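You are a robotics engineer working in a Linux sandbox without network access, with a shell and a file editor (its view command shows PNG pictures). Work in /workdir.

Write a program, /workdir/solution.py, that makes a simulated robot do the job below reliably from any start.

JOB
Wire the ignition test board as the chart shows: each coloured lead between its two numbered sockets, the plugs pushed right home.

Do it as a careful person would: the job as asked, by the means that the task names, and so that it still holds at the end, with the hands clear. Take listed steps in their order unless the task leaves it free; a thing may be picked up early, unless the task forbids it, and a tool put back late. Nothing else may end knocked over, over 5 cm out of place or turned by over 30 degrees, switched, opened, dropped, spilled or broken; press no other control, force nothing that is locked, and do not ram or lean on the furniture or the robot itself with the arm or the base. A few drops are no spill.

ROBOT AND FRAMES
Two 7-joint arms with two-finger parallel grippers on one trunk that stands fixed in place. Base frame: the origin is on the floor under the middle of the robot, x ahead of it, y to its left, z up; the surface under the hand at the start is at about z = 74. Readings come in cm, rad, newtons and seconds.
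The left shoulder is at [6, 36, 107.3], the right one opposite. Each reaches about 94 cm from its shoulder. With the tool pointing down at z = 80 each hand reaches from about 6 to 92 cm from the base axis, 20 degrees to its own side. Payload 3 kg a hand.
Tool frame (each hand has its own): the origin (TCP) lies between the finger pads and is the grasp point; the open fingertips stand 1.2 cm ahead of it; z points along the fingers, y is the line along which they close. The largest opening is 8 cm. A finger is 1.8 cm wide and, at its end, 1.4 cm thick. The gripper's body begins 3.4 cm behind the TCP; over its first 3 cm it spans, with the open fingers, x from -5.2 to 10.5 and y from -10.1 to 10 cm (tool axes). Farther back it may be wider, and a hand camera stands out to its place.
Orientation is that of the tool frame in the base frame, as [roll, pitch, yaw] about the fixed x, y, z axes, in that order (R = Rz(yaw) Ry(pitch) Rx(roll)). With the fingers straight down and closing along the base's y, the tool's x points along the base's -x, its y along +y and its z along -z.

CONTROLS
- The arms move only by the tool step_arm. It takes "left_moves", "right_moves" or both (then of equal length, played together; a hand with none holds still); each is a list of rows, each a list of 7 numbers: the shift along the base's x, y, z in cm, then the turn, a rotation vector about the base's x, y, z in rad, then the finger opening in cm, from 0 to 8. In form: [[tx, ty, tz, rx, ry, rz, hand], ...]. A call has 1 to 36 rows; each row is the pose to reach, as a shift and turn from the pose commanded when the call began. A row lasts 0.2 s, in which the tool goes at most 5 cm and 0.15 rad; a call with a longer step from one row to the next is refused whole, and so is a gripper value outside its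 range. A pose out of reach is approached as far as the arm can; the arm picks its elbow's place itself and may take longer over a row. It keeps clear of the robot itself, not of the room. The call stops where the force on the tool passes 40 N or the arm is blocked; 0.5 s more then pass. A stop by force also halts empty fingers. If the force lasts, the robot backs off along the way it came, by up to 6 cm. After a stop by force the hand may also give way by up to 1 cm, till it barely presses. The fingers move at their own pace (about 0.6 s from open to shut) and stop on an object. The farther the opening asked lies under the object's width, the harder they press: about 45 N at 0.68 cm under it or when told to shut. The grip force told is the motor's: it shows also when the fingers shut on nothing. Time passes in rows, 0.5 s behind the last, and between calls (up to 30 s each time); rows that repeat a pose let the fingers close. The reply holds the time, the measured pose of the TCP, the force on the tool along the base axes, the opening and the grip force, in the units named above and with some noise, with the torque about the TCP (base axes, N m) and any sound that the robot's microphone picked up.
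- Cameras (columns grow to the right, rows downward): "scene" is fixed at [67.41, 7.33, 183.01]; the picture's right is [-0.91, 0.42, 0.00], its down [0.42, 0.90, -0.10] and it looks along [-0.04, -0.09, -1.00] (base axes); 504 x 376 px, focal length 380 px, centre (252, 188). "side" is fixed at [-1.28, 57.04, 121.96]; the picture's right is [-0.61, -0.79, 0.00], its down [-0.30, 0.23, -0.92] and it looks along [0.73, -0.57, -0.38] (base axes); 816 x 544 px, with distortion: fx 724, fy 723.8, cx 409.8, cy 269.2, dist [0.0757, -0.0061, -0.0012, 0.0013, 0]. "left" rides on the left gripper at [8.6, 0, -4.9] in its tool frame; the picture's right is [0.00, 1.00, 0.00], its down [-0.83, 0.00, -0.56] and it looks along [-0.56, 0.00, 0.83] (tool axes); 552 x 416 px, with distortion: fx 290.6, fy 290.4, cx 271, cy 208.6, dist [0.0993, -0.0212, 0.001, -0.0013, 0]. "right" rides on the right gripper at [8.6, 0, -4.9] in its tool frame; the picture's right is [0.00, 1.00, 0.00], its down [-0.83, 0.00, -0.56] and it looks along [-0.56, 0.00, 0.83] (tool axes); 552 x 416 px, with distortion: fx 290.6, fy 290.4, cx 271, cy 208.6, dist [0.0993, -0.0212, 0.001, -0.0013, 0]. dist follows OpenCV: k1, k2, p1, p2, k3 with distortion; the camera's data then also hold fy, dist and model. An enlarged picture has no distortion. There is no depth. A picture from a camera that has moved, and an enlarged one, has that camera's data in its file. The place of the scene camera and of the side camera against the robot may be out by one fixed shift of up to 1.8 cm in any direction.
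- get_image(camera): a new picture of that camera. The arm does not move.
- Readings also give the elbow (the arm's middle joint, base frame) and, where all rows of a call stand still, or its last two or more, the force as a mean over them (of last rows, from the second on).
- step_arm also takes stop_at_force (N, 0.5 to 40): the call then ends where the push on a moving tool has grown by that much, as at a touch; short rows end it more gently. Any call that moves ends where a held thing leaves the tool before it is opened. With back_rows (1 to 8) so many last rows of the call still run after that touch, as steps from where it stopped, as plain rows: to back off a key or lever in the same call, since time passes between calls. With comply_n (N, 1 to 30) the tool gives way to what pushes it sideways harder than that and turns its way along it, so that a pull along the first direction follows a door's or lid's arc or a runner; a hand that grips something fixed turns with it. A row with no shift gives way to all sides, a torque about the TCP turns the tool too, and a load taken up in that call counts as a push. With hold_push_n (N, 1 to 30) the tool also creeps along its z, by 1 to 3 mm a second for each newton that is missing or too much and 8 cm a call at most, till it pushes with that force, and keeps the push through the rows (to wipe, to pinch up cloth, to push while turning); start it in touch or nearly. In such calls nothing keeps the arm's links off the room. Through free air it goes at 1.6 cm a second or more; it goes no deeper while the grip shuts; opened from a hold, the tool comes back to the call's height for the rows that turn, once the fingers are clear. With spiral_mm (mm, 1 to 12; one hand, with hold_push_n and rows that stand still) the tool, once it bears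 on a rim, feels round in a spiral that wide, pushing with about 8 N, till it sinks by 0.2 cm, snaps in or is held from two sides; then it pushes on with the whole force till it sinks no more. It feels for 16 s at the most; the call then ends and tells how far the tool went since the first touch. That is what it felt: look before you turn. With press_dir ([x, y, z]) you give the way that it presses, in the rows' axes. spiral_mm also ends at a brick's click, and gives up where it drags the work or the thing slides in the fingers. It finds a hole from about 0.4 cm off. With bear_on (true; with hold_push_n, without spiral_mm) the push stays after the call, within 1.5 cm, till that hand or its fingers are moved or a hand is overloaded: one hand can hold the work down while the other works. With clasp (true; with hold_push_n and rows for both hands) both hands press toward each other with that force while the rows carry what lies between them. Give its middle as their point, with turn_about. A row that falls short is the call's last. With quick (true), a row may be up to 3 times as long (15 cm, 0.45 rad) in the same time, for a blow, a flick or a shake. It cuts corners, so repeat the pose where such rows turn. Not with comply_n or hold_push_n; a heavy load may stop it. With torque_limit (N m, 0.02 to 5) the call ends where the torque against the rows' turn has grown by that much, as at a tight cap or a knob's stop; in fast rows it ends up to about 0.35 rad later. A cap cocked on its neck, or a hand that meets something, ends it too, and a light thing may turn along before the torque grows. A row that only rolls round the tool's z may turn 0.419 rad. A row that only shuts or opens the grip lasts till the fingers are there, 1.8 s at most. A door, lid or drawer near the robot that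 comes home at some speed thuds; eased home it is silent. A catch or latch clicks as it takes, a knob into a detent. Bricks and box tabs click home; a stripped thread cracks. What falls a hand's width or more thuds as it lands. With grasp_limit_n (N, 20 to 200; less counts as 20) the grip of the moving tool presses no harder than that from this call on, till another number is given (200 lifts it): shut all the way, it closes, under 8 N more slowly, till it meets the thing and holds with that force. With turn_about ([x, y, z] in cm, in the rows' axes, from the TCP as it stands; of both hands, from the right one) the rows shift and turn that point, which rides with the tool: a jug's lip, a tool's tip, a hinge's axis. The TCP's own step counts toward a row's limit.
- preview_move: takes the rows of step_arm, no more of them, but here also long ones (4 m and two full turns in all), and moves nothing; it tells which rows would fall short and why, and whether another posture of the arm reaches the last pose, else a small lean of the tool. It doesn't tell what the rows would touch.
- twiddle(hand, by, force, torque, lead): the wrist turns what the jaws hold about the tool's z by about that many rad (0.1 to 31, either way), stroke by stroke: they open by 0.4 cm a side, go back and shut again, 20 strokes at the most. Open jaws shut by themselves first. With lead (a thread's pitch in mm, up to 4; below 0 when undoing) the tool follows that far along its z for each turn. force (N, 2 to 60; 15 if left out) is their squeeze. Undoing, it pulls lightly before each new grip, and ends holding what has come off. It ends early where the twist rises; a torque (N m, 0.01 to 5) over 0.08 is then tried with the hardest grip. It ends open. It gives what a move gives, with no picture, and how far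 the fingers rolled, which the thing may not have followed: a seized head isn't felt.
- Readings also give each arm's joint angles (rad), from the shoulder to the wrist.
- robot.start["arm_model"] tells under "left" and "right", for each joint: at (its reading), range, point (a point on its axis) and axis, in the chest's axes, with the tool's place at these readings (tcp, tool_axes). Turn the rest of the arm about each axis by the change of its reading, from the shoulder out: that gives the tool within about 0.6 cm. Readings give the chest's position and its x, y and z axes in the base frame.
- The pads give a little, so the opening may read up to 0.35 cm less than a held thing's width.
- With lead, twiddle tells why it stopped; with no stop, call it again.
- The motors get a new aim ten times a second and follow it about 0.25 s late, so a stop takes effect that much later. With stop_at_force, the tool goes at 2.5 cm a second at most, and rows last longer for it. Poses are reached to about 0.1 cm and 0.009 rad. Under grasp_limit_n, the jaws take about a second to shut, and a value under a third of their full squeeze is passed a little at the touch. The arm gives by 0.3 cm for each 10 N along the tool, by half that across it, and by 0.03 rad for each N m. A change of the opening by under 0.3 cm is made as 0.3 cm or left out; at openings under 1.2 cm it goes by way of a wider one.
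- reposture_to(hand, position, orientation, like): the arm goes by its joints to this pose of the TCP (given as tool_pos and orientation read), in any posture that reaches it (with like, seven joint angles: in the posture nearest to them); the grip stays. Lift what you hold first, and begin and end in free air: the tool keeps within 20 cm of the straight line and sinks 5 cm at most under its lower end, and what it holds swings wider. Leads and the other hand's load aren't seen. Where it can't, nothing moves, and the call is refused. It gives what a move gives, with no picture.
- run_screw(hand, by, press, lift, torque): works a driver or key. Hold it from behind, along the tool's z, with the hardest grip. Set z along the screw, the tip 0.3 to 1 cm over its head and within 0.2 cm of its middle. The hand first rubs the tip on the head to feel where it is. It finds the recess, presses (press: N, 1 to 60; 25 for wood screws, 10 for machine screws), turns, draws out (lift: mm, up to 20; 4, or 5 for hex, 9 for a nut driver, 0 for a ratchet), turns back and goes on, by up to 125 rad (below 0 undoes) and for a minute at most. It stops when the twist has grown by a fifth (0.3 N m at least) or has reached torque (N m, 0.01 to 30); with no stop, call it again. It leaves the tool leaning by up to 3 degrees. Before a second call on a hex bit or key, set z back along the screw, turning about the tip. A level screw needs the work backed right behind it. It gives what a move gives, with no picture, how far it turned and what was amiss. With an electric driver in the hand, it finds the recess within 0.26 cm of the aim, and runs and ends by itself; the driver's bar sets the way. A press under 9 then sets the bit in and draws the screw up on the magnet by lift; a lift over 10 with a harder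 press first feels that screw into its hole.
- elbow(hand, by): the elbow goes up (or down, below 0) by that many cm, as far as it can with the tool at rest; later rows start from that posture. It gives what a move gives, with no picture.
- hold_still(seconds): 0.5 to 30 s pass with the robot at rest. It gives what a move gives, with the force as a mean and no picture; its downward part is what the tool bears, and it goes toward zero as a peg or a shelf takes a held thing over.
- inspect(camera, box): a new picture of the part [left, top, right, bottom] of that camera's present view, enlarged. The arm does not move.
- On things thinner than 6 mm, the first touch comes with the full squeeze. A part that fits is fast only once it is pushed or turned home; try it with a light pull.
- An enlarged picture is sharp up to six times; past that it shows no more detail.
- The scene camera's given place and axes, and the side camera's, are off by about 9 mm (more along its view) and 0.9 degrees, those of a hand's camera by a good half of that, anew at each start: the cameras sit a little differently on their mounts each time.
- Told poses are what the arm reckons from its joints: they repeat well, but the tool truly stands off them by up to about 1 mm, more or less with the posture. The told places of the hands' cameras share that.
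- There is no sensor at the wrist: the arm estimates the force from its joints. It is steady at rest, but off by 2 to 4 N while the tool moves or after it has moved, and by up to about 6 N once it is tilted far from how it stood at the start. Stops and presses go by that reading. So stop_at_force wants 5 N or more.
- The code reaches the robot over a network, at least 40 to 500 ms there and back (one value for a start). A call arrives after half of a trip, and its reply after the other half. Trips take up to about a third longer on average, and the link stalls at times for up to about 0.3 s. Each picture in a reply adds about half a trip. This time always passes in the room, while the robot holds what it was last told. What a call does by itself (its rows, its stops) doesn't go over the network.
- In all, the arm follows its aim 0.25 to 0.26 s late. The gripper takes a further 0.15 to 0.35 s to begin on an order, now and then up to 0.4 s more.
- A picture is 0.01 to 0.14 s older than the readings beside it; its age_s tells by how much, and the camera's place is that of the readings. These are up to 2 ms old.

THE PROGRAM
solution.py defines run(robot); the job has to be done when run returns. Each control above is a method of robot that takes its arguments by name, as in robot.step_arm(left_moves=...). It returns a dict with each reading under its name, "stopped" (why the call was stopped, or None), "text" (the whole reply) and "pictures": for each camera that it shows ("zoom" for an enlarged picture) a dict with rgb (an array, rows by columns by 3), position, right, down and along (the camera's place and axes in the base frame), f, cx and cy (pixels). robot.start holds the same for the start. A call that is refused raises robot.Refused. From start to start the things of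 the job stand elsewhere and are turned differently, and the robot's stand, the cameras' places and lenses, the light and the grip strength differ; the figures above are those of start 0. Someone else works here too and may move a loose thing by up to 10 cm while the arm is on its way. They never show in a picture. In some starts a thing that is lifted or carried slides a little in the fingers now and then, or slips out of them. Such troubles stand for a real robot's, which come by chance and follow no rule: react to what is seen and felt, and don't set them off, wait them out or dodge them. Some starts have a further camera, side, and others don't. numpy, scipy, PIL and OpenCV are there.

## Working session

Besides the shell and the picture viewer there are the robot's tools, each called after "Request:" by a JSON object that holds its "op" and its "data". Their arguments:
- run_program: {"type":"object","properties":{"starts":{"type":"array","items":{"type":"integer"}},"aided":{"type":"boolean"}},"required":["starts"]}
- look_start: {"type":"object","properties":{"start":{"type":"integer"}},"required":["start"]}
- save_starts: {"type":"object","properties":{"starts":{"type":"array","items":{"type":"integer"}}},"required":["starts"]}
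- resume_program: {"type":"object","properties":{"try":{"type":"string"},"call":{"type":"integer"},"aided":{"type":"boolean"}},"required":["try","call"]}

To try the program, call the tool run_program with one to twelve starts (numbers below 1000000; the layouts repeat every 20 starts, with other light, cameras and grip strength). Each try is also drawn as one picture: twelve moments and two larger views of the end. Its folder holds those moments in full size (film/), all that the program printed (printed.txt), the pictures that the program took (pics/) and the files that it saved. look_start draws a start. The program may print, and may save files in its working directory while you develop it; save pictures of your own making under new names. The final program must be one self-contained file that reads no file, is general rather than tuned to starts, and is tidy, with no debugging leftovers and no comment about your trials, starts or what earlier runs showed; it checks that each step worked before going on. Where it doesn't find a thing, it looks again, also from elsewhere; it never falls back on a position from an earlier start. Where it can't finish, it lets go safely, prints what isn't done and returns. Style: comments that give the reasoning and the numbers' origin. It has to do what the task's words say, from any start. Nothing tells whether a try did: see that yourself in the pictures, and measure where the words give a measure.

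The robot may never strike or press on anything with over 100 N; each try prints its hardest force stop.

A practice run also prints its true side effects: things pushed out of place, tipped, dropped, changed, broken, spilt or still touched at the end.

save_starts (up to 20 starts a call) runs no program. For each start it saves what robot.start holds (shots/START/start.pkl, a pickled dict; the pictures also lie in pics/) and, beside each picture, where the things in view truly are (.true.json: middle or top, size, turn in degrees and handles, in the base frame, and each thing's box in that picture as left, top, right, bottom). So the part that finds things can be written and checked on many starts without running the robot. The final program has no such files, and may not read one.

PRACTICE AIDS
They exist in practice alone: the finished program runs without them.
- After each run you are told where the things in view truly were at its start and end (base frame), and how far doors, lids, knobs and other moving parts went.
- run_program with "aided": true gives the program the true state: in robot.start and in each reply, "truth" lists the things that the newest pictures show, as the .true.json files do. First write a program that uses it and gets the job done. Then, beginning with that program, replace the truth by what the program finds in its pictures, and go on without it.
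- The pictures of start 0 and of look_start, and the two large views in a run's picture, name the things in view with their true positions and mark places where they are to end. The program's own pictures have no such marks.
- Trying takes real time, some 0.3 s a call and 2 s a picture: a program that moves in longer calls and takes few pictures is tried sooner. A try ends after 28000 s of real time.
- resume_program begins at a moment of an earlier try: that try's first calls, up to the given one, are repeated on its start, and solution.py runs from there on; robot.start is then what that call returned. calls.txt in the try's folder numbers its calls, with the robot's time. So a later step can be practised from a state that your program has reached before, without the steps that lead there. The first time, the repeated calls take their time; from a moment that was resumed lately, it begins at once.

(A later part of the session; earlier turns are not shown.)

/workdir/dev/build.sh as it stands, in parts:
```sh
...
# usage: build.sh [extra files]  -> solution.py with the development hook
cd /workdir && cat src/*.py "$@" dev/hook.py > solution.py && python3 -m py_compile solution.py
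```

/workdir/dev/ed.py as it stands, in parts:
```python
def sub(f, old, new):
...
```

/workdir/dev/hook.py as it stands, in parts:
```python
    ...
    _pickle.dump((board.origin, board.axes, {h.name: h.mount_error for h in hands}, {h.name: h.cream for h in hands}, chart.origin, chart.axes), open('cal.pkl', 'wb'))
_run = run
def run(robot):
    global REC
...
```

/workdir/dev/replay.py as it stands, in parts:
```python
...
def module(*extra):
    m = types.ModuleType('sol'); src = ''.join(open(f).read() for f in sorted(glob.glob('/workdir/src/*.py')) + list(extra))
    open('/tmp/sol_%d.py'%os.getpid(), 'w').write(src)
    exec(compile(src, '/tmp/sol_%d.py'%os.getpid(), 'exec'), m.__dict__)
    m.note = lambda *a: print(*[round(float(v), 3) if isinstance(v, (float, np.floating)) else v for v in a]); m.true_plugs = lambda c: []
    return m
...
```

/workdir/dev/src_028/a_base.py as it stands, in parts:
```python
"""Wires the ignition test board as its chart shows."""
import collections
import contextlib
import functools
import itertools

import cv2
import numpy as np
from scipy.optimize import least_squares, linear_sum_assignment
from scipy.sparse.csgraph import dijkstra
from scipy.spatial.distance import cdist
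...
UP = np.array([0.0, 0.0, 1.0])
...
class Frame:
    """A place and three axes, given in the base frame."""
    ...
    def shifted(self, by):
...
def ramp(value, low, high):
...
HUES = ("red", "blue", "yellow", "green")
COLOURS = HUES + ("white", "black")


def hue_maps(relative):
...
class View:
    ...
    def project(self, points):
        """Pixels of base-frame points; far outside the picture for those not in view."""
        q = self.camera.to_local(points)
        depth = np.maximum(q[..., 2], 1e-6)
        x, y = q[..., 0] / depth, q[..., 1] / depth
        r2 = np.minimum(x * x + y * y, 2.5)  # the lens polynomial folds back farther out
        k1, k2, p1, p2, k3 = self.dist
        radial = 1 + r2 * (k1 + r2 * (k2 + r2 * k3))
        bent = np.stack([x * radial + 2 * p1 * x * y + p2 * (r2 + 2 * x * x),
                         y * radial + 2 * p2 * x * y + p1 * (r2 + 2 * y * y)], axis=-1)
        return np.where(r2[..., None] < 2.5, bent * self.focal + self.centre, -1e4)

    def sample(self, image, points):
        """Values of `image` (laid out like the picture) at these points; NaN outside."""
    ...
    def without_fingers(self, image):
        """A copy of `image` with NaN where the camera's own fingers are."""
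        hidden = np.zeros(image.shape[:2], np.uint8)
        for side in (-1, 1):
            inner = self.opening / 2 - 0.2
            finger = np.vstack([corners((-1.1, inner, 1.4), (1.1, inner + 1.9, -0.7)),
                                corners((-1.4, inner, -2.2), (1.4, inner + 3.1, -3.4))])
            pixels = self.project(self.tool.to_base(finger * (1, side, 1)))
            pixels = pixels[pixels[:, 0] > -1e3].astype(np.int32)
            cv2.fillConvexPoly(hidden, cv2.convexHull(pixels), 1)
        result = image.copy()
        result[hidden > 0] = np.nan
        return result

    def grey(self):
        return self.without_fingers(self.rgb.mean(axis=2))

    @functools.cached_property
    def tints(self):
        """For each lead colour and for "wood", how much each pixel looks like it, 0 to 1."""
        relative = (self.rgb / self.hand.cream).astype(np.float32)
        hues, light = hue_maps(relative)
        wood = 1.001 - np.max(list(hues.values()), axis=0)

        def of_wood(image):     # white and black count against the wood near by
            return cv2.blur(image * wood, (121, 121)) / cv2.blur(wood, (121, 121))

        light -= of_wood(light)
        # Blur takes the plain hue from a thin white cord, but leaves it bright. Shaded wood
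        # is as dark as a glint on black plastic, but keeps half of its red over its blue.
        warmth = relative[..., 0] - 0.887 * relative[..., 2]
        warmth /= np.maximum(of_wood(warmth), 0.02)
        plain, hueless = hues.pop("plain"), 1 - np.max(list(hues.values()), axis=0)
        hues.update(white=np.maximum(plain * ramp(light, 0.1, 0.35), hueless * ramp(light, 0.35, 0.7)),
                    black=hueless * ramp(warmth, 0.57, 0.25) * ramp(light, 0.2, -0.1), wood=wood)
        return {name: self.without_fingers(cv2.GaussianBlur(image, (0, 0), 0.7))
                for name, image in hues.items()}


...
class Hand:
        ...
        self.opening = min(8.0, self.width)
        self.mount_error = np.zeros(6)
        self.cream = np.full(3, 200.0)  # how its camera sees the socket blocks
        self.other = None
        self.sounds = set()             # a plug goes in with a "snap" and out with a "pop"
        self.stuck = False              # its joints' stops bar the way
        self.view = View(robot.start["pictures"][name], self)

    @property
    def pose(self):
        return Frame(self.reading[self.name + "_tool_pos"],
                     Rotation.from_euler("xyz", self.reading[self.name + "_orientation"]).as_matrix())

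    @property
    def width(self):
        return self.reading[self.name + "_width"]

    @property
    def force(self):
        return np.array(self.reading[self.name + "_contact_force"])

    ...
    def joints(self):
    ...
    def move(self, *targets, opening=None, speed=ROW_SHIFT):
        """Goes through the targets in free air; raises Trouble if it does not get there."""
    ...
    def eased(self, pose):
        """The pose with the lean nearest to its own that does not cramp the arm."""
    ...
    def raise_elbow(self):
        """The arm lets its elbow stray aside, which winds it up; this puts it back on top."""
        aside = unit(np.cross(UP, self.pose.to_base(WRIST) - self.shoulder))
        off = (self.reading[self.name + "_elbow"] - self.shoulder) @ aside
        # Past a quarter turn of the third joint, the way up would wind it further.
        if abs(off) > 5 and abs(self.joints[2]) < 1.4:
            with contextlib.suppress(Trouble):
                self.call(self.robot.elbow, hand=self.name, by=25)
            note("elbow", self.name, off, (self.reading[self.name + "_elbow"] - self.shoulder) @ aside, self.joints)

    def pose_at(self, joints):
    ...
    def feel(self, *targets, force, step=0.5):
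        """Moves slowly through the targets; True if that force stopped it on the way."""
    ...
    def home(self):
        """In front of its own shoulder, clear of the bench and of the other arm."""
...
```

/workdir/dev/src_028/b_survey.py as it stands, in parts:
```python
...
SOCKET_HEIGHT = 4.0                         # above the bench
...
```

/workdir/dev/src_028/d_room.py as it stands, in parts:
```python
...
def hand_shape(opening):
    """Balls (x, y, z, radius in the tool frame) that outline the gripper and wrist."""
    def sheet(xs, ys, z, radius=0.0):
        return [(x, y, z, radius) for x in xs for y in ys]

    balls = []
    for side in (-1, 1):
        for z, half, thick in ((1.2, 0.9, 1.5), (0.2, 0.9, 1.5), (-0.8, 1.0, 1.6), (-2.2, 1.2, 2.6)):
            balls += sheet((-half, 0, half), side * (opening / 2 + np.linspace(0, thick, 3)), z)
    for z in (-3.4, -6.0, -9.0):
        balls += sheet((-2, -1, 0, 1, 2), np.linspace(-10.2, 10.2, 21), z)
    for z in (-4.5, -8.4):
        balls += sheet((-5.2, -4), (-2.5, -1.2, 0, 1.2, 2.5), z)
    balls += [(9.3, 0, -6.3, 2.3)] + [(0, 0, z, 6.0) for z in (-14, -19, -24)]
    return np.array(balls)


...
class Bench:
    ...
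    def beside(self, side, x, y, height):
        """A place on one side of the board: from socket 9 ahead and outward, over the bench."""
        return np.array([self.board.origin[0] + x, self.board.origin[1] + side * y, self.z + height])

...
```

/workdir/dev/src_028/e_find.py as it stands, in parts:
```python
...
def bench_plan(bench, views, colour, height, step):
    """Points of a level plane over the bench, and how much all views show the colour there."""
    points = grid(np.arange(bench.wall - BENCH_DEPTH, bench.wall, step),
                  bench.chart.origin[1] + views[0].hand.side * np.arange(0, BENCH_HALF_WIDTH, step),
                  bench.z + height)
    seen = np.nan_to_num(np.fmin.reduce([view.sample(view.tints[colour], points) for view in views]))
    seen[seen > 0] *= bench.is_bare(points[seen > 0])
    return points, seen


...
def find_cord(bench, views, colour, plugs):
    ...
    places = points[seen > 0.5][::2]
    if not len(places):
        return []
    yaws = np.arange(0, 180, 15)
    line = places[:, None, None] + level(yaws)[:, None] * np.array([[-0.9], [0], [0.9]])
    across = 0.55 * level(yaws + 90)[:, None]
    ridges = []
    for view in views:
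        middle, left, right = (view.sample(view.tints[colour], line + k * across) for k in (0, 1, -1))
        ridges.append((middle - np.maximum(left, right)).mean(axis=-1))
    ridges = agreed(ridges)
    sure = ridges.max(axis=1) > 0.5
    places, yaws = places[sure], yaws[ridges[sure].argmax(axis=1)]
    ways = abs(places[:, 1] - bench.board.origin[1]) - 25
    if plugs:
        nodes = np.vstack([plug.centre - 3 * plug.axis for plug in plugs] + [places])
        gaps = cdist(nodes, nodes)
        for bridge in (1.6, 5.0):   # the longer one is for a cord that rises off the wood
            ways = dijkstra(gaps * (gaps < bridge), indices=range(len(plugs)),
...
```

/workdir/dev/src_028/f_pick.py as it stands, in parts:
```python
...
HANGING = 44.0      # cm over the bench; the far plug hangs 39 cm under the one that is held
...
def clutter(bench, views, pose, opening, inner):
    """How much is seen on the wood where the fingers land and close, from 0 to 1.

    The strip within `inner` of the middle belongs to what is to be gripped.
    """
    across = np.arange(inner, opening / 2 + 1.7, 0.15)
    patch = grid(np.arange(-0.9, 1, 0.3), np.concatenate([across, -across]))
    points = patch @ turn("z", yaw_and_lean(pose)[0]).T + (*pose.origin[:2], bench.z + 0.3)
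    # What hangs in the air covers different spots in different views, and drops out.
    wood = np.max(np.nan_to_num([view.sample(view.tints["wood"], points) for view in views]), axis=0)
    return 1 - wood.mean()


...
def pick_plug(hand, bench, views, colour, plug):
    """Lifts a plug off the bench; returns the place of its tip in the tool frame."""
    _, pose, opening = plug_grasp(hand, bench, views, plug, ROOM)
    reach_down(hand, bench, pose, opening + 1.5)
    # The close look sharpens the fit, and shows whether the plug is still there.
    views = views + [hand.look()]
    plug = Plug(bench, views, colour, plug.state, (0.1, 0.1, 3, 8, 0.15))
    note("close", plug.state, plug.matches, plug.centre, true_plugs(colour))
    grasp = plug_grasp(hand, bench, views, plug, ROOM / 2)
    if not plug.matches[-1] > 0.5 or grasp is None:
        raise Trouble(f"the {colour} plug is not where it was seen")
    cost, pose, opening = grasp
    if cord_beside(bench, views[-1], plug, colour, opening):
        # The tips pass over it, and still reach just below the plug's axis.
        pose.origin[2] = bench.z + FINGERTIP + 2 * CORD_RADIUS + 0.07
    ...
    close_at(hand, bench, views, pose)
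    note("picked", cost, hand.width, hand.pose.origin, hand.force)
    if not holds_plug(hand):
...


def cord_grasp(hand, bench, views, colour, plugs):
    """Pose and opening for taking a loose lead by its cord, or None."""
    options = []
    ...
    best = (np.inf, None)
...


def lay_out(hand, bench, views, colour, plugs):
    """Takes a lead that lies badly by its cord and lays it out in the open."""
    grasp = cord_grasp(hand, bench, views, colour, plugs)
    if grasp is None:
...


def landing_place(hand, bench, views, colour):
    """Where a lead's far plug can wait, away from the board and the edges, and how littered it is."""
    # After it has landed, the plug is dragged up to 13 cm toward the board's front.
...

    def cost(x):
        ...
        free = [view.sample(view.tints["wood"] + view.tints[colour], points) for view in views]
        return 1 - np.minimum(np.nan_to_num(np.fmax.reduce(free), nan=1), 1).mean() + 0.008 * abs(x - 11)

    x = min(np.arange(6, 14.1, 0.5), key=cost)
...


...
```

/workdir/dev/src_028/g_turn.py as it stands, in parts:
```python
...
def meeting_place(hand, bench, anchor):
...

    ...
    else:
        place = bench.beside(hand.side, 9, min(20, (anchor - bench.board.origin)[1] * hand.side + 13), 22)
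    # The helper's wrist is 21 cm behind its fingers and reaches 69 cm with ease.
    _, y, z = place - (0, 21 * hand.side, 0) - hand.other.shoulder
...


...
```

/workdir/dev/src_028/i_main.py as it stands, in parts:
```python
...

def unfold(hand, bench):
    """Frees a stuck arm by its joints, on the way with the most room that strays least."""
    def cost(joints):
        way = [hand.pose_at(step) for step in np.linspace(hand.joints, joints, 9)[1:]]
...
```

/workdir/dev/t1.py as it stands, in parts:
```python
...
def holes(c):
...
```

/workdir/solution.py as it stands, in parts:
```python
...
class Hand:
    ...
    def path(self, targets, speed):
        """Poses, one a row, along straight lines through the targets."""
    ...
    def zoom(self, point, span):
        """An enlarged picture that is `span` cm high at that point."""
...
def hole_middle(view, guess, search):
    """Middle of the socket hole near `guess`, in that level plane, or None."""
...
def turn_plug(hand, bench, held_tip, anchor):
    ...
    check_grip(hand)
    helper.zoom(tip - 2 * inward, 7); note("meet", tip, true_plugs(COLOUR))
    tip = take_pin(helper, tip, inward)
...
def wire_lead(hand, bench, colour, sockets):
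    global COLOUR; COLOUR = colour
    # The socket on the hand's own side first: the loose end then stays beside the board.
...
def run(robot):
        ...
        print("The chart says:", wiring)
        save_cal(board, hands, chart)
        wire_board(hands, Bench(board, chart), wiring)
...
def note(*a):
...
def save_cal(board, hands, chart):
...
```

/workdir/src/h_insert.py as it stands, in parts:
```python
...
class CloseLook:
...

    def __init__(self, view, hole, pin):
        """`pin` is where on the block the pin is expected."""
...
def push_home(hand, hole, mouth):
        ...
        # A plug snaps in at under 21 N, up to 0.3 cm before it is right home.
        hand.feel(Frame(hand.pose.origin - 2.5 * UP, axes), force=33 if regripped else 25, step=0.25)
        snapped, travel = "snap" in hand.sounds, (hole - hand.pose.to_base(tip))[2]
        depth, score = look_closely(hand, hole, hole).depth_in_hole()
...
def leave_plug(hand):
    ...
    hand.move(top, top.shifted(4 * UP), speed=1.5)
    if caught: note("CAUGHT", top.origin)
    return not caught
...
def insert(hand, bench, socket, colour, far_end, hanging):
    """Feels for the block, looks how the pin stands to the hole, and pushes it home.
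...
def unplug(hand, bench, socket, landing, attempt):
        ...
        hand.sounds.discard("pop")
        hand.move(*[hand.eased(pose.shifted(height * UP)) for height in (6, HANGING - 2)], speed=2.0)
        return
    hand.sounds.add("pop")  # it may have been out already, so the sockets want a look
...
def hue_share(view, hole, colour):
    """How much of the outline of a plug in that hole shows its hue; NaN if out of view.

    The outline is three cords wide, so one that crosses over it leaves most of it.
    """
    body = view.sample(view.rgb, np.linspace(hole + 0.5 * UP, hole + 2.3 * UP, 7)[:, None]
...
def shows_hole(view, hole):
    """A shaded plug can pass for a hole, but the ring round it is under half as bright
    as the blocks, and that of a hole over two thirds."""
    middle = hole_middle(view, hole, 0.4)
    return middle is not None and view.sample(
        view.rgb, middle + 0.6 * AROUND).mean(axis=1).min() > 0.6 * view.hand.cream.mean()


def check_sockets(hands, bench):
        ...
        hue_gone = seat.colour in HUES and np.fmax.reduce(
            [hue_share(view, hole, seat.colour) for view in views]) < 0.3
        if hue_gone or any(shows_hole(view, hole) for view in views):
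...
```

```bash
cd /workdir && python3 - <<'E'
import sys; sys.path.insert(0,'dev')
from ed import *
f='src/h_insert.py'
sub(f,'''    """How much of the outline of a plug in that hole shows its hue; NaN if out of view.

    The outline is three cords wide, so one that crosses over it leaves most of it.
    """''','''    """How much of the outline of a plug in that hole shows its hue; NaN if out of view.

    An empty socket gives none, and a plug with a cord across it still 0.3.
    """''')
sub(f,"for view in views]) < 0.3","for view in views]) < 0.12")
sub(f,'''    """A shaded plug can pass for a hole, but the ring round it is under half as bright
    as the blocks, and that of a hole over two thirds."""
    middle = hole_middle(view, hole, 0.4)
''','''    middle = hole_middle(view, hole, 0.4)
    # A shaded plug can pass for a hole, but the ring round it is under half as bright
    # as the blocks, and that of a hole over two thirds.
''')
E
cat > dev/strip.py <<'E'
"""Builds the final solution.py: the sources without the development notes."""
import glob,re,ast,sys
src=''.join(open(f).read() for f in sorted(glob.glob('/workdir/src/*.py')))
out=[]
for l in src.splitlines():
    s=l.strip()
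    if s.startswith(('note(','if caught: note(','global COLOUR','save_cal(','helper.zoom(tip - 2')): continue
    out.append(l)
text='\n'.join(out)+'\n'
assert not re.search(r'\bnote\(|true_plugs|\bCOLOUR\b|save_cal',text), re.findall(r'.*(?:\bnote\(|true_plugs|\bCOLOUR\b|save_cal).*',text)
# two blank lines before each section heading
text=re.sub(r'\n+(# -{20,} )',r'\n\n\n\1',text)
tree=ast.parse(text)
open(sys.argv[1],'w').write(text)
# unused names
names=[n.id for n in ast.walk(tree) if isinstance(n,ast.Name) and isinstance(n.ctx,ast.Load)]+[n.attr for n in ast.walk(tree) if isinstance(n,ast.Attribute) and isinstance(n.ctx,ast.Load)]
for n in ast.walk(tree):
    if isinstance(n,(ast.FunctionDef,ast.ClassDef)) and n.name not in names and n.name not in('run','__init__'): print('unused def',n.name)
    if isinstance(n,ast.Attribute) and isinstance(n.ctx,ast.Store) and n.attr not in names: print('unused attr',n.attr)
    if isinstance(n,ast.FunctionDef):
        loads={x.id for x in ast.walk(n) if isinstance(x,ast.Name) and isinstance(x.ctx,ast.Load)}
        st={x.id for x in ast.walk(n) if isinstance(x,ast.Name) and isinstance(x.ctx,ast.Store)}|{a.arg for a in n.args.args}
        if st-loads-{'_','self'}: print('unused in',n.name,st-loads-{'_','self'})
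for n in tree.body:
    if isinstance(n,ast.Assign):
        for x in ast.walk(n):
            if isinstance(x,ast.Name) and isinstance(x.ctx,ast.Store) and x.id not in names: print('unused global',x.id)
    if isinstance(n,(ast.Import,ast.ImportFrom)):
        for a in n.names:
            if (a.asname or a.name) not in names: print('unused import',a.name)
for i,l in enumerate(text.splitlines(),1):
    if len(l)>100: print('long',i,len(l),l.strip()[:60])
print(len(text.splitlines()),'lines')
E
python3 dev/strip.py /tmp/final.py
```

```text
unused in pick_plug {'cost'}
unused in cord_grasp {'hand'}
long 220 103 hues.update(white=np.maximum(plain * ramp(light, 0.1, 0.35),
long 265 102 Rotation.from_euler("xyz", self.reading[self.name + "_orient
long 739 101 for z, half, thick in ((1.2, 0.9, 1.5), (0.2, 0.9, 1.5), (-0
long 801 101 return np.array([self.board.origin[0] + x, self.board.origin
long 903 101 seen = np.nan_to_num(np.fmin.reduce([view.sample(view.tints[
long 952 102 middle, left, right = (view.sample(view.tints[colour], line 
long 993 101 wood = np.max(np.nan_to_num([view.sample(view.tints["wood"],
long 1138 102 """Where a lead's far plug can wait, away from the board and
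long 1146 105 return 1 - np.minimum(np.nan_to_num(np.fmax.reduce(free), na
long 1193 106 place = bench.beside(hand.side, 9, min(20, (anchor - bench.b
long 1423 101 hand.feel(Frame(hand.pose.origin - 2.5 * UP, axes), force=33
long 1569 101 hand.move(*[hand.eased(pose.shifted(height * UP)) for height
1786 lines
```

```bash
cd /workdir && python3 - <<'E'
import sys; sys.path.insert(0,'dev')
from ed import *
f='src/a_base.py'
sub(f,'"""Wires the ignition test board as its chart shows."""','''"""Wires the ignition test board as its chart shows.

1. The hand cameras find the board and are calibrated on its twelve holes.
2. The chart's diagram gives the two sockets of each colour.
3. Each hand wires the leads on its side. It picks a plug off the bench, takes it again
   from behind while the other hand holds the pin, and pushes it home.
4. A look from above shows whether all the plugs are still in; what is not is done again.

Lengths are in cm and forces in N. Angles are in degrees, except those of the joints.
"""''')
sub(f,'''        hues.update(white=np.maximum(plain * ramp(light, 0.1, 0.35), hueless * ramp(light, 0.35, 0.7)),
                    black=hueless * ramp(warmth, 0.57, 0.25) * ramp(light, 0.2, -0.1), wood=wood)
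''','''        white = np.maximum(plain * ramp(light, 0.1, 0.35), hueless * ramp(light, 0.35, 0.7))
        black = hueless * ramp(warmth, 0.57, 0.25) * ramp(light, 0.2, -0.1)
        hues.update(white=white, black=black, wood=wood)
''')
sub(f,'''        return Frame(self.reading[self.name + "_tool_pos"],
                     Rotation.from_euler("xyz", self.reading[self.name + "_orientation"]).as_matrix())
''','''        spin = Rotation.from_euler("xyz", self.reading[self.name + "_orientation"])
        return Frame(self.reading[self.name + "_tool_pos"], spin.as_matrix())
''')
sub(f,"pixels = pixels[pixels[:, 0] > -1e3].astype(np.int32)","pixels = pixels[pixels[:, 0] > OUT_OF_VIEW].astype(np.int32)")
sub(f,"self.centre, -1e4)","self.centre, OUT_OF_VIEW)")
sub(f,'COLOURS = HUES + ("white", "black")\n','COLOURS = HUES + ("white", "black")\nOUT_OF_VIEW = -1e4      # the pixel place given to what a camera cannot see\n')
sub(f,'"""Pixels of base-frame points; far outside the picture for those not in view."""','"""Pixels of base-frame points, by OpenCV\'s lens model."""')
sub(f,'''    @property
    def force(self):
        return np.array(self.reading[self.name + "_contact_force"])

''','')
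f='src/d_room.py'
sub(f,'''        for z, half, thick in ((1.2, 0.9, 1.5), (0.2, 0.9, 1.5), (-0.8, 1.0, 1.6), (-2.2, 1.2, 2.6)):
''','''        for z, half, thick in FINGER:
''')
sub(f,'''

@functools.cache
def hand_shape''','''# Sections of a finger: place along the tool's z, half its width, and its thickness.
FINGER = ((1.2, 0.9, 1.5), (0.2, 0.9, 1.5), (-0.8, 1.0, 1.6), (-2.2, 1.2, 2.6))


@functools.cache
def hand_shape''')
sub(f,"        return np.array([self.board.origin[0] + x, self.board.origin[1] + side * y, self.z + height])","        return self.board.origin + (x, side * y, height - SOCKET_HEIGHT)")
f='src/e_find.py'
sub(f,'''    seen = np.nan_to_num(np.fmin.reduce([view.sample(view.tints[colour], points) for view in views]))
''','''    shown = [view.sample(view.tints[colour], points) for view in views]
    seen = np.nan_to_num(np.fmin.reduce(shown))
''')
sub(f,'''        middle, left, right = (view.sample(view.tints[colour], line + k * across) for k in (0, 1, -1))
''','''        middle, left, right = (view.sample(view.tints[colour], line + k * across)
                               for k in (0, 1, -1))
''')
f='src/f_pick.py'
sub(f,'''    wood = np.max(np.nan_to_num([view.sample(view.tints["wood"], points) for view in views]), axis=0)
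    return 1 - wood.mean()''','''    wood = np.nan_to_num([view.sample(view.tints["wood"], points) for view in views])
    return 1 - wood.max(axis=0).mean()''')
sub(f,'''"""Where a lead's far plug can wait, away from the board and the edges, and how littered it is."""''','''"""Where a lead's far plug can wait, off the board and the edges, and how littered it is."""''')
sub(f,'''        return 1 - np.minimum(np.nan_to_num(np.fmax.reduce(free), nan=1), 1).mean() + 0.008 * abs(x - 11)
''','''        litter = 1 - np.minimum(np.nan_to_num(np.fmax.reduce(free), nan=1), 1).mean()
        return litter + 0.008 * abs(x - 11)
''')
sub(f,"    cost, pose, opening = grasp\n    if cord_beside","    _, pose, opening = grasp\n    if cord_beside")
sub(f,'note("picked", cost, ','note("picked", grasp[0], ')
sub(f,"def cord_grasp(hand, bench,","def cord_grasp(bench,")
sub(f,"grasp = cord_grasp(hand, bench,","grasp = cord_grasp(bench,")
f='src/g_turn.py'
sub(f,'''        place = bench.beside(hand.side, 9, min(20, (anchor - bench.board.origin)[1] * hand.side + 13), 22)
''','''        outward = (anchor - bench.board.origin)[1] * hand.side
        place = bench.beside(hand.side, 9, min(20, outward + 13), 22)
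''')
f='src/h_insert.py'
sub(f,'''        hand.feel(Frame(hand.pose.origin - 2.5 * UP, axes), force=33 if regripped else 25, step=0.25)
''','''        force = 33 if regripped else 25
        hand.feel(Frame(hand.pose.origin - 2.5 * UP, axes), force=force, step=0.25)
''')
sub(f,'''        hand.move(*[hand.eased(pose.shifted(height * UP)) for height in (6, HANGING - 2)], speed=2.0)
''','''        hand.move(*[hand.eased(pose.shifted(up * UP)) for up in (6, HANGING - 2)], speed=2.0)
''')
f='src/i_main.py'
sub(f,'''                unfold(hand, bench)
                hand.move(hand.home())
    raise''','''                with contextlib.suppress(Trouble):
                    unfold(hand, bench)
                    hand.move(hand.home())
    raise''')
sub('dev/hook.py',"_run = run\n","Hand.force = property(lambda self: np.array(self.reading[self.name + '_contact_force']))\n_run = run\n")
E
python3 dev/strip.py /tmp/final.py; grep -n "\.force" /tmp/final.py; sh dev/build.sh; sed -n 1,20p src/d_room.py
```

```text
1801 lines

# ---------------------------------------------------------------- what is in the way

# The board's parts in its frame, measured in pictures: low corner, high corner, round?
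BOARD_PARTS = [((*PLATE[0], -4), (*PLATE[1], -2.1), False),
               ((9.5, 8.8, -4), (17.5, 16.8, 0), True),         # stator
               ((1.5, 9.6, -4), (4.8, 16, 0), False),           # heat sink
               ((1.7, -5.8, -4), (6, 2.4, 0), False),           # ignition unit
               ((11.5, -6, -4), (17, 4, 1.2), False),           # coil
               ((9.6, -17.3, -4), (17.8, -9.1, 2.2), True),     # lamp
               ((2.2, -14.6, -4), (4.4, -11.8, 0.9), False)]    # button, with 0.5 cm to spare
BOARD_PARTS += [(hole + (*BLOCK[0], -4), hole + (*BLOCK[1], 0), False) for hole in HOLES]
BENCH_DEPTH, BENCH_HALF_WIDTH = 38.0, 50.5      # from the wall, and from the chart's middle
NEAREST_X = 39.0                                # nearer, a raised arm folds up too tightly
SILL_DEPTH, SILL_HEIGHT = 10.0, 44.0            # the window sill over the bench
# Sections of a finger: place along the tool's z, half its width, and its thickness.
FINGER = ((1.2, 0.9, 1.5), (0.2, 0.9, 1.5), (-0.8, 1.0, 1.6), (-2.2, 1.2, 2.6))


@functools.cache
```

Request:
{"op": "run_program", "data": {"starts": [4008,4009,4010,4011,4013,4016,4017,4018,4000,4001,4007,4014]}}

```text
start 4008: the program ran to its end; ended at 1111 s after 564 calls; force stops 0; side effects: none; picture: runs/029_start4008/film.png
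truly, at the start (base frame, cm): red lead middle [30.1, 25.0, 74.3]; red plug middle [29.6, 13.3, 74.6], turned -170.0 degrees; red plug middle [34.8, 14.2, 74.6], turned 11.0 degrees; blue lead middle [46.0, 21.5, 74.3]; blue plug middle [42.4, 10.3, 74.6], turned 175.0 degrees; blue plug middle [47.6, 9.8, 74.6], turned -4.0 degrees; white lead middle [53.2, 28.9, 74.3]; white plug middle [49.0, 17.8, 74.6], turned 173.0 degrees; white plug middle [54.2, 17.1, 74.6], turned -8.0 degrees; yellow lead middle [34.1, -52.8, 74.3]; yellow plug middle [28.7, -42.3, 74.6], turned -166.0 degrees; yellow plug middle [33.8, -41.0, 74.6], turned 15.0 degrees; green lead middle [48.1, -50.1, 74.5]; green plug middle [42.1, -40.4, 74.6], turned -167.0 degrees; green plug middle [46.4, -38.3, 74.6], turned 15.0 degrees; black lead middle [51.3, -50.1, 74.3]
truly, at the end (base frame, cm): red lead middle [42.4, -6.2, 79.9]; red plug middle [32.3, -10.6, 79.2], turned 174.0 degrees; red plug middle [40.7, 2.0, 79.2], turned -167.0 degrees; blue lead middle [42.6, -7.6, 80.8]; blue plug middle [40.6, -1.4, 79.2], turned -149.0 degrees; blue plug middle [32.2, -13.9, 79.2], turned -74.0 degrees; white lead middle [41.7, 2.6, 80.2]; white plug middle [32.7, 0.6, 79.2], turned -154.0 degrees; white plug middle [40.5, -4.8, 79.2], turned -135.0 degrees; yellow lead middle [40.7, -14.8, 81.4]; yellow plug middle [32.6, -2.9, 79.2], turned 30.0 degrees; yellow plug middle [39.9, -27.4, 79.2], turned 0.0 degrees; green lead middle [31.9, -18.9, 80.4]; green plug middle [31.9, -27.2, 79.2], turned -166.0 degrees; green plug middle [32.2, -17.3, 79.2], turned 54.0 degrees; black lead middle [38.8, -24.7, 81.4]

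start 4009: the program ran to its end; ended at 1250 s after 546 calls; force stops 0; side effects: none; picture: runs/029_start4009/film.png
truly, at the start (base frame, cm): red lead middle [42.5, 32.7, 74.2]; red plug middle [43.1, 20.9, 74.6], turned -164.0 degrees; red plug middle [48.1, 22.3, 74.6], turned 16.0 degrees; blue lead middle [60.1, 33.1, 74.3]; blue plug middle [54.4, 23.0, 74.6], turned 162.0 degrees; blue plug middle [59.2, 21.2, 74.6], turned 167.0 degrees; white lead middle [67.1, 38.2, 74.3]; white plug middle [65.5, 26.5, 74.6], turned 178.0 degrees; white plug middle [70.4, 26.9, 74.6], turned 7.0 degrees; yellow lead middle [49.3, -40.4, 74.3]; yellow plug middle [44.1, -29.9, 74.6], turned -166.0 degrees; yellow plug middle [49.1, -28.5, 74.6], turned -171.0 degrees; green lead middle [56.0, -41.9, 74.3]; green plug middle [58.4, -30.6, 74.6], turned 159.0 degrees; green plug middle [63.1, -32.4, 74.6], turned 154.0 degrees; black lead middle [74.2, -40.8, 74.3]
truly, at the end (base frame, cm): red lead middle [55.2, 5.4, 79.7]; red plug middle [45.4, -0.2, 79.2], turned -165.0 degrees; red plug middle [53.0, 12.8, 79.2], turned -145.0 degrees; blue lead middle [55.2, 3.1, 79.6]; blue plug middle [53.1, 9.4, 79.2], turned -129.0 degrees; blue plug middle [45.6, -3.6, 79.2], turned -41.0 degrees; white lead middle [53.4, 14.4, 81.2]; white plug middle [45.1, 10.9, 79.2], turned -145.0 degrees; white plug middle [53.2, 6.1, 79.2], turned 12.0 degrees; yellow lead middle [53.9, -4.0, 81.5]; yellow plug middle [54.0, -16.5, 79.2], turned 168.0 degrees; yellow plug middle [45.2, 7.5, 79.2], turned -145.0 degrees; green lead middle [52.3, -11.5, 80.8]; green plug middle [45.7, -7.0, 79.2], turned 89.0 degrees; green plug middle [46.0, -16.8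, 79.2], turned -18.0 degrees; black lead middle [55.5, -13.2, 82.8]

start 4010: the program ran to its end; ended at 1044 s after 537 calls; force stops 0; side effects: none; picture: runs/029_start4010/film.png
truly, at the start (base frame, cm): red lead middle [42.7, 25.7, 74.4]; red plug middle [42.1, 13.8, 74.6], turned -174.0 degrees; red plug middle [46.6, 14.8, 74.6], turned -166.0 degrees; blue lead middle [47.4, 25.6, 74.3]; blue plug middle [51.9, 14.4, 74.6], turned -147.0 degrees; blue plug middle [56.0, 17.9, 74.6], turned -149.0 degrees; white lead middle [65.8, 27.6, 74.3]; white plug middle [60.9, 16.8, 74.6], turned 168.0 degrees; white plug middle [66.0, 15.8, 74.6], turned -12.0 degrees; yellow lead middle [46.6, -53.0, 74.3]; yellow plug middle [39.8, -43.4, 74.6], turned -157.0 degrees; yellow plug middle [44.6, -41.4, 74.6], turned 23.0 degrees; green lead middle [56.7, -52.7, 74.3]; green plug middle [49.4, -43.4, 74.6], turned -154.0 degrees; green plug middle [54.1, -41.2, 74.6], turned 26.0 degrees; black lead middle [68.4, -51.8, 74.3]
truly, at the end (base frame, cm): red lead middle [46.3, 2.2, 79.5]; red plug middle [50.4, 3.6, 79.2], turned -176.0 degrees; red plug middle [41.7, -8.8, 79.2], turned -100.0 degrees; blue lead middle [51.9, -6.5, 80.2]; blue plug middle [41.6, -12.2, 79.2], turned -176.0 degrees; blue plug middle [50.2, 0.2, 79.2], turned -155.0 degrees; white lead middle [50.4, 4.6, 79.7]; white plug middle [42.3, 2.3, 79.2], turned -152.0 degrees; white plug middle [50.0, -3.2, 79.2], turned -36.0 degrees; yellow lead middle [50.3, -12.6, 81.8]; yellow plug middle [42.2, -1.1, 79.2], turned 39.0 degrees; yellow plug middle [49.0, -25.8, 79.2], turned -17.0 degrees; green lead middle [48.4, -20.7, 81.6]; green plug middle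 [41.4, -15.6, 79.2], turned 70.0 degrees; green plug middle [41.0, -25.4, 79.2], turned -15.0 degrees; black lead middle [51.9, -21.5, 82.8]

start 4011: the program ran to its end; ended at 1369 s after 565 calls; force stops 0; side effects: none; picture: runs/029_start4011/film.png
truly, at the start (base frame, cm): red lead middle [42.9, 34.7, 74.3]; red plug middle [35.9, 25.4, 74.6], turned -23.0 degrees; red plug middle [40.5, 23.0, 74.6], turned -21.0 degrees; blue lead middle [47.2, 35.8, 74.3]; blue plug middle [44.8, 24.3, 74.6], turned -8.0 degrees; blue plug middle [49.5, 24.3, 74.6], turned 178.0 degrees; white lead middle [61.2, 34.4, 74.3]; white plug middle [59.3, 22.7, 74.6], turned -176.0 degrees; white plug middle [64.5, 23.1, 74.6], turned 4.0 degrees; yellow lead middle [35.2, -44.1, 74.3]; yellow plug middle [35.3, -32.3, 74.6], turned 167.0 degrees; yellow plug middle [40.3, -33.5, 74.6], turned -13.0 degrees; green lead middle [52.0, -40.1, 74.3]; green plug middle [48.8, -28.7, 74.6], turned 3.0 degrees; green plug middle [54.1, -28.5, 74.6], turned 180.0 degrees; black lead middle [57.5, -40.9, 74.3]
truly, at the end (base frame, cm): red lead middle [46.6, 4.9, 79.8]; red plug middle [36.7, -0.1, 79.2], turned 174.0 degrees; red plug middle [44.3, 12.9, 79.2], turned -178.0 degrees; blue lead middle [46.7, 3.4, 79.8]; blue plug middle [36.8, -3.5, 79.2], turned 173.0 degrees; blue plug middle [44.4, 9.5, 79.2], turned -147.0 degrees; white lead middle [45.9, 11.9, 83.1]; white plug middle [36.3, 11.0, 79.2], turned 27.0 degrees; white plug middle [44.5, 6.1, 79.2], turned -6.0 degrees; yellow lead middle [45.3, -4.1, 81.5]; yellow plug middle [36.5, 7.6, 79.2], turned 51.0 degrees; yellow plug middle [45.2, -16.4, 79.2], turned -12.0 degrees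; green lead middle [43.7, -12.0, 80.9]; green plug middle [37.2, -16.7, 79.2], turned -10.0 degrees; green plug middle [36.9, -6.8, 79.2], turned -177.0 degrees; black lead middle [45.7, -13.0, 81.2]

start 4013: the program ran to its end; ended at 1133 s after 565 calls; force stops 0; side effects: none; picture: runs/029_start4013/film.png
truly, at the start (base frame, cm): red lead middle [39.0, 29.3, 74.3]; red plug middle [38.0, 17.6, 74.6], turned -172.0 degrees; red plug middle [43.1, 18.3, 74.6], turned 8.0 degrees; blue lead middle [48.6, 29.1, 74.3]; blue plug middle [47.9, 17.3, 74.6], turned -171.0 degrees; blue plug middle [53.0, 18.1, 74.6], turned -171.0 degrees; white lead middle [64.0, 29.0, 74.3]; white plug middle [60.0, 17.9, 74.6], turned 173.0 degrees; white plug middle [65.1, 17.2, 74.6], turned -7.0 degrees; yellow lead middle [39.5, -44.3, 74.3]; yellow plug middle [34.3, -34.0, 74.6], turned -168.0 degrees; yellow plug middle [39.2, -32.3, 74.6], turned -168.0 degrees; green lead middle [42.9, -45.9, 74.3]; green plug middle [44.5, -33.7, 74.6], turned 173.0 degrees; green plug middle [48.7, -36.3, 74.6], turned 163.0 degrees; black lead middle [65.3, -45.4, 74.3]
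truly, at the end (base frame, cm): red lead middle [45.8, 1.5, 80.0]; red plug middle [36.0, -3.2, 79.2], turned 176.0 degrees; red plug middle [43.7, 9.8, 79.2], turned -166.0 degrees; blue lead middle [46.2, 0.0, 80.6]; blue plug middle [43.8, 6.4, 79.2], turned -148.0 degrees; blue plug middle [36.1, -6.6, 79.2], turned -57.0 degrees; white lead middle [46.0, 8.2, 80.5]; white plug middle [35.8, 8.0, 79.2], turned -162.0 degrees; white plug middle [43.9, 3.0, 79.2], turned -17.0 degrees; yellow lead middle [45.0, -7.3, 82.3]; yellow plug middle [35.8, 4.5, 79.2], turned 18.0 degrees; yellow plug middle [44.3, -19.6, 79.2], turned -6.0 degrees; green lead middle [43.5, -14.6, 81.8]; green plug middle [36.1, -9.9, 79.2], turned 69.0 degrees; green plug middle [36.3, -19.8, 79.2], turned -17.0 degrees; black lead middle [46.6, -15.6, 82.6]

start 4016: the program ran to its end; ended at 1174 s after 592 calls; force stops 0; side effects: none; picture: runs/029_start4016/film.png
truly, at the start (base frame, cm): red lead middle [44.0, 40.6, 74.3]; red plug middle [37.8, 30.6, 74.6], turned 161.0 degrees; red plug middle [42.5, 28.9, 74.6], turned 167.0 degrees; blue lead middle [48.9, 38.6, 74.4]; blue plug middle [50.3, 26.8, 74.6], turned 15.0 degrees; blue plug middle [53.9, 28.4, 74.6], turned 10.0 degrees; white lead middle [65.8, 40.1, 74.3]; white plug middle [61.6, 29.0, 74.6], turned 172.0 degrees; white plug middle [66.8, 28.3, 74.6], turned -8.0 degrees; yellow lead middle [34.4, -37.4, 74.3]; yellow plug middle [33.8, -25.6, 74.6], turned 170.0 degrees; yellow plug middle [38.9, -26.5, 74.6], turned -9.0 degrees; green lead middle [47.2, -38.2, 74.3]; green plug middle [45.1, -26.6, 74.6], turned 177.0 degrees; green plug middle [50.3, -26.8, 74.6],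 turned -3.0 degrees; black lead middle [55.8, -34.4, 74.3]
truly, at the end (base frame, cm): red lead middle [45.7, 11.1, 79.8]; red plug middle [35.8, 5.7, 79.2], turned 167.0 degrees; red plug middle [43.6, 18.7, 79.2], turned -155.0 degrees; blue lead middle [45.6, 9.0, 79.8]; blue plug middle [35.8, 2.4, 79.2], turned 164.0 degrees; blue plug middle [43.6, 15.3, 79.2], turned 56.0 degrees; white lead middle [45.3, 17.3, 82.1]; white plug middle [43.7, 11.9, 79.2], turned -180.0 degrees; white plug middle [35.6, 16.9, 79.2], turned 103.0 degrees; yellow lead middle [44.4, 1.7, 81.4]; yellow plug middle [35.7, 13.4, 79.2], turned 34.0 degrees; yellow plug middle [44.1, -10.7, 79.2], turned -9.0 degrees; green lead middle [43.3, -7.3, 81.5]; green plug middle [36.1, -10.9, 79.2], turned -17.0 degrees; green plug middle [35.9, -1.0, 79.2], turned -26.0 degrees; black lead middle [46.9, -6.0, 82.6]

start 4017: the program ran to its end; ended at 1195 s after 539 calls; force stops 0; side effects: none; picture: runs/029_start4017/film.png
truly, at the start (base frame, cm): red lead middle [34.4, 29.5, 74.3]; red plug middle [28.9, 19.1, 74.6], turned 165.0 degrees; red plug middle [33.9, 17.7, 74.6], turned -15.0 degrees; blue lead middle [42.9, 29.9, 74.3]; blue plug middle [40.7, 18.3, 74.6], turned -178.0 degrees; blue plug middle [45.9, 18.5, 74.6], turned -178.0 degrees; white lead middle [59.3, 30.6, 74.3]; white plug middle [51.8, 21.4, 74.6], turned 153.0 degrees; white plug middle [56.4, 19.1, 74.6], turned -26.0 degrees; yellow lead middle [30.0, -45.9, 74.3]; yellow plug middle [31.4, -34.2, 74.6], turned 160.0 degrees; yellow plug middle [36.3, -36.0, 74.6], turned -20.0 degrees; green lead middle [43.0, -48.4, 74.3]; green plug middle [41.0, -36.8, 74.6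], turned 177.0 degrees; green plug middle [46.2, -37.1, 74.6], turned -3.0 degrees; black lead middle [53.5, -44.5, 74.3]
truly, at the end (base frame, cm): red lead middle [44.1, 1.0, 80.6]; red plug middle [33.7, -3.8, 79.2], turned 145.0 degrees; red plug middle [41.6, 9.0, 79.2], turned -166.0 degrees; blue lead middle [44.2, -2.0, 80.5]; blue plug middle [33.8, -7.2, 79.2], turned 126.0 degrees; blue plug middle [41.7, 5.6, 79.2], turned -153.0 degrees; white lead middle [42.2, 10.1, 80.3]; white plug middle [33.7, 7.4, 79.2], turned -157.0 degrees; white plug middle [41.7, 2.2, 79.2], turned 5.0 degrees; yellow lead middle [41.9, -7.8, 82.6]; yellow plug middle [33.7, 3.9, 79.2], turned 42.0 degrees; yellow plug middle [41.8, -20.4, 79.2], turned -9.0 degrees; green lead middle [38.0, -18.9, 79.6]; green plug middle [33.7, -10.6, 79.2], turned 78.0 degrees; green plug middle [33.8, -20.4, 79.2], turned -164.0 degrees; black lead middle [43.4, -17.1, 81.5]

start 4018: the program ran to its end; ended at 1198 s after 545 calls; force stops 0; side effects: none; picture: runs/029_start4018/film.png
truly, at the start (base frame, cm): red lead middle [47.0, 30.0, 74.3]; red plug middle [45.5, 18.3, 74.6], turned -175.0 degrees; red plug middle [50.7, 18.8, 74.6], turned 5.0 degrees; blue lead middle [57.3, 32.8, 74.4]; blue plug middle [54.1, 20.9, 74.6], turned 175.0 degrees; blue plug middle [59.4, 21.7, 74.6], turned -178.0 degrees; white lead middle [62.1, 27.5, 74.3]; white plug middle [63.9, 15.8, 74.6], turned 20.0 degrees; white plug middle [68.7, 17.7, 74.6], turned 22.0 degrees; yellow lead middle [42.6, -46.2, 74.2]; yellow plug middle [46.8, -35.1, 74.6], turned -34.0 degrees; yellow plug middle [51.1, -38.0, 74.6], turned -34.0 degrees; green lead middle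 [57.8, -43.7, 74.3]; green plug middle [58.4, -31.9, 74.6], turned 164.0 degrees; green plug middle [63.4, -33.4, 74.6], turned -16.0 degrees; black lead middle [73.0, -46.1, 74.3]
truly, at the end (base frame, cm): red lead middle [50.8, 6.1, 80.6]; red plug middle [53.3, 7.1, 79.2], turned -143.0 degrees; red plug middle [44.9, -5.5, 79.2], turned -52.0 degrees; blue lead middle [55.3, -2.8, 80.5]; blue plug middle [53.2, 3.7, 79.2], turned -138.0 degrees; blue plug middle [44.9, -8.9, 79.2], turned -42.0 degrees; white lead middle [52.9, 8.5, 80.2]; white plug middle [45.2, 5.7, 79.2], turned -150.0 degrees; white plug middle [53.1, 0.3, 79.2], turned 25.0 degrees; yellow lead middle [53.8, -9.7, 82.3]; yellow plug middle [45.2, 2.2, 79.2], turned 33.0 degrees; yellow plug middle [52.5, -22.3, 79.2], turned -8.0 degrees; green lead middle [52.1, -17.0, 81.4]; green plug middle [44.8, -12.2, 79.2], turned 73.0 degrees; green plug middle [44.6, -22.1, 79.2], turned -23.0 degrees; black lead middle [54.5, -18.8, 81.6]

start 4000: the program ran to its end; ended at 1110 s after 567 calls; force stops 0; side effects: none; picture: runs/029_start4000/film.png
truly, at the start (base frame, cm): red lead middle [58.0, 31.9, 74.3]; red plug middle [52.7, 21.2, 74.6], turned 167.0 degrees; red plug middle [57.8, 20.2, 74.6], turned 167.0 degrees; blue lead middle [64.4, 32.2, 74.3]; blue plug middle [66.7, 20.5, 74.6], turned 24.0 degrees; blue plug middle [71.5, 22.7, 74.6], turned 25.0 degrees; white lead middle [78.9, 35.0, 74.3]; white plug middle [78.5, 23.2, 74.6], turned -170.0 degrees; white plug middle [83.6, 24.2, 74.6], turned 10.0 degrees; yellow lead middle [61.5, -42.6, 74.3]; yellow plug middle [55.6, -32.3, 74.6], turned -163.0 degrees; yellow plug middle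 [60.6, -30.8, 74.6], turned 17.0 degrees; green lead middle [69.4, -43.7, 74.3]; green plug middle [68.2, -32.0, 74.6], turned 173.0 degrees; green plug middle [73.4, -32.6, 74.6], turned -7.0 degrees; black lead middle [85.7, -42.6, 74.3]
truly, at the end (base frame, cm): red lead middle [59.5, 9.7, 79.4]; red plug middle [63.5, 11.4, 79.2], turned -170.0 degrees; red plug middle [55.5, -1.4, 79.2], turned -106.0 degrees; blue lead middle [65.6, 1.3, 80.0]; blue plug middle [55.5, -4.8, 79.2], turned -165.0 degrees; blue plug middle [63.5, 8.0, 79.2], turned -150.0 degrees; white lead middle [63.9, 11.3, 80.8]; white plug middle [55.5, 9.7, 79.2], turned 27.0 degrees; white plug middle [63.5, 4.6, 79.2], turned 31.0 degrees; yellow lead middle [62.0, -7.7, 82.4]; yellow plug middle [63.5, -18.0, 79.2], turned -8.0 degrees; yellow plug middle [55.5, 6.3, 79.2], turned -83.0 degrees; green lead middle [62.7, -14.0, 81.2]; green plug middle [55.5, -18.0, 79.2], turned -17.0 degrees; green plug middle [55.5, -8.2, 79.2], turned -141.0 degrees; black lead middle [64.1, -13.8, 84.2]

start 4001: the program ran to its end; ended at 1072 s after 549 calls; force stops 0; side effects: none; picture: runs/029_start4001/film.png
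truly, at the start (base frame, cm): red lead middle [32.9, 32.0, 74.3]; red plug middle [30.6, 20.5, 74.6], turned -179.0 degrees; red plug middle [35.8, 20.6, 74.6], turned 2.0 degrees; blue lead middle [45.4, 36.0, 74.3]; blue plug middle [39.3, 25.9, 74.6], turned 162.0 degrees; blue plug middle [44.2, 24.3, 74.6], turned 161.0 degrees; white lead middle [57.3, 35.4, 74.3]; white plug middle [54.9, 23.8, 74.6], turned -179.0 degrees; white plug middle [60.1, 23.9, 74.6], turned 1.0 degrees; yellow lead middle [29.6, -42.5, 74.3]; yellow plug middle [30.3, -30.7, 74.6], turned 164.0 degrees; yellow plug middle [35.3, -32.1, 74.6], turned -16.0 degrees; green lead middle [40.9, -43.7, 74.3]; green plug middle [41.9, -32.0, 74.6], turned 163.0 degrees; green plug middle [46.8, -33.5, 74.6], turned -17.0 degrees; black lead middle [51.3, -39.8, 74.3]
truly, at the end (base frame, cm): red lead middle [40.7, 4.1, 80.6]; red plug middle [31.7, -0.9, 79.2], turned 62.0 degrees; red plug middle [38.6, 12.5, 79.2], turned -157.0 degrees; blue lead middle [41.7, 2.7, 79.9]; blue plug middle [32.0, -4.2, 79.2], turned -175.0 degrees; blue plug middle [38.9, 9.1, 79.2], turned -148.0 degrees; white lead middle [38.0, 13.4, 79.9]; white plug middle [30.8, 10.2, 79.2], turned 33.0 degrees; white plug middle [39.2, 5.8, 79.2], turned 2.0 degrees; yellow lead middle [39.9, -4.5, 82.3]; yellow plug middle [31.1, 6.8, 79.2], turned 35.0 degrees; yellow plug middle [41.1, -16.8, 79.2], turned -9.0 degrees; green lead middle [39.8, -11.9, 81.9]; green plug middle [32.3, -7.6, 79.2], turned 66.0 degrees; green plug middle [33.1, -17.4, 79.2], turned -16.0 degrees; black lead middle [42.8, -12.8, 81.4]

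start 4007: the program ran to its end; ended at 1146 s after 560 calls; force stops 0; side effects: none; picture: runs/029_start4007/film.png
truly, at the start (base frame, cm): red lead middle [31.8, 44.0, 74.4]; red plug middle [32.2, 31.8, 74.6], turned -171.0 degrees; red plug middle [35.7, 33.6, 74.6], turned -171.0 degrees; blue lead middle [38.7, 41.5, 74.3]; blue plug middle [43.2, 30.6, 74.6], turned 31.0 degrees; blue plug middle [47.5, 33.5, 74.6], turned 36.0 degrees; white lead middle [59.8, 44.0, 74.3]; white plug middle [56.0, 32.8, 74.6], turned 174.0 degrees; white plug middle [61.1, 32.2, 74.6], turned -6.0 degrees; yellow lead middle [34.6, -31.7, 74.3]; yellow plug middle [30.7, -20.5, 74.6], turned -174.0 degrees; yellow plug middle [35.9, -20.0, 74.6], turned 7.0 degrees; green lead middle [46.0, -33.4, 74.3]; green plug middle [42.8, -22.1, 74.6], turned -177.0 degrees; green plug middle [48.0, -21.8, 74.6], turned 3.0 degrees; black lead middle [53.4, -34.6, 74.3]
truly, at the end (base frame, cm): red lead middle [41.7, 12.7, 80.1]; red plug middle [31.8, 8.6, 79.2], turned 172.0 degrees; red plug middle [40.0, 21.3, 79.2], turned 165.0 degrees; blue lead middle [42.0, 11.3, 79.7]; blue plug middle [31.8, 5.2, 79.2], turned -180.0 degrees; blue plug middle [40.0, 17.9, 79.2], turned -151.0 degrees; white lead middle [34.8, 22.9, 79.0]; white plug middle [32.0, 19.8, 79.2], turned -36.0 degrees; white plug middle [39.9, 14.5, 79.2], turned 6.0 degrees; yellow lead middle [40.3, 4.4, 81.2]; yellow plug middle [32.0, 16.3, 79.2], turned 35.0 degrees; yellow plug middle [39.6, -8.1, 79.2], turned -14.0 degrees; green lead middle [38.8, -4.4, 80.9]; green plug middle [31.6, -8.0, 79.2], turned -22.0 degrees; green plug middle [31.8, 1.9, 79.2],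 turned -132.0 degrees; black lead middle [43.1, -2.6, 82.2]

start 4014: the program ran to its end; ended at 1113 s after 536 calls; force stops 0; side effects: none; picture: runs/029_start4014/film.png
truly, at the start (base frame, cm): red lead middle [36.0, 38.4, 74.5]; red plug middle [29.5, 28.8, 74.6], turned -27.0 degrees; red plug middle [33.9, 26.8, 74.6], turned -29.0 degrees; blue lead middle [38.4, 36.2, 74.4]; blue plug middle [41.8, 24.7, 74.6], turned -149.0 degrees; blue plug middle [46.2, 27.5, 74.6], turned -154.0 degrees; white lead middle [49.9, 38.6, 74.3]; white plug middle [51.0, 26.9, 74.6], turned -162.0 degrees; white plug middle [55.9, 28.5, 74.6], turned 18.0 degrees; yellow lead middle [29.6, -38.1, 74.3]; yellow plug middle [30.4, -26.4, 74.6], turned 163.0 degrees; yellow plug middle [35.4, -27.8, 74.6], turned -16.0 degrees; green lead middle [47.6, -35.6, 74.3]; green plug middle [41.9, -25.4, 74.6], turned -162.0 degrees; green plug middle [46.8, -23.8, 74.6], turned 18.0 degrees; black lead middle [55.0, -36.2, 74.3]
truly, at the end (base frame, cm): red lead middle [42.2, 8.5, 80.3]; red plug middle [32.2, 3.6, 79.2], turned 172.0 degrees; blue lead middle [42.6, 6.3, 80.4]; blue plug middle [32.2, 0.2, 79.2], turned 134.0 degrees; blue plug middle [40.2, 12.9, 79.2], turned -153.0 degrees; white lead middle [40.8, 17.2, 79.6]; white plug middle [40.2, 9.5, 79.2], turned -6.0 degrees; yellow lead middle [41.1, -0.6, 82.1]; yellow plug middle [32.3, 11.3, 79.2], turned 33.0 degrees; yellow plug middle [40.1, -13.1, 79.2], turned -11.0 degrees; green lead middle [38.3, -8.2, 79.4]; green plug middle [32.1, -13.0, 79.2], turned -16.0 degrees; green plug middle [32.1, -3.1, 79.2], turned -162.0 degrees; black lead middle [43.0, -8.4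, 82.5]; black plug middle [32.1, -6.6, 79.2], turned -14.0 degrees; black plug middle [42.0, -1.5, 79.2], turned -59.0 degrees
```

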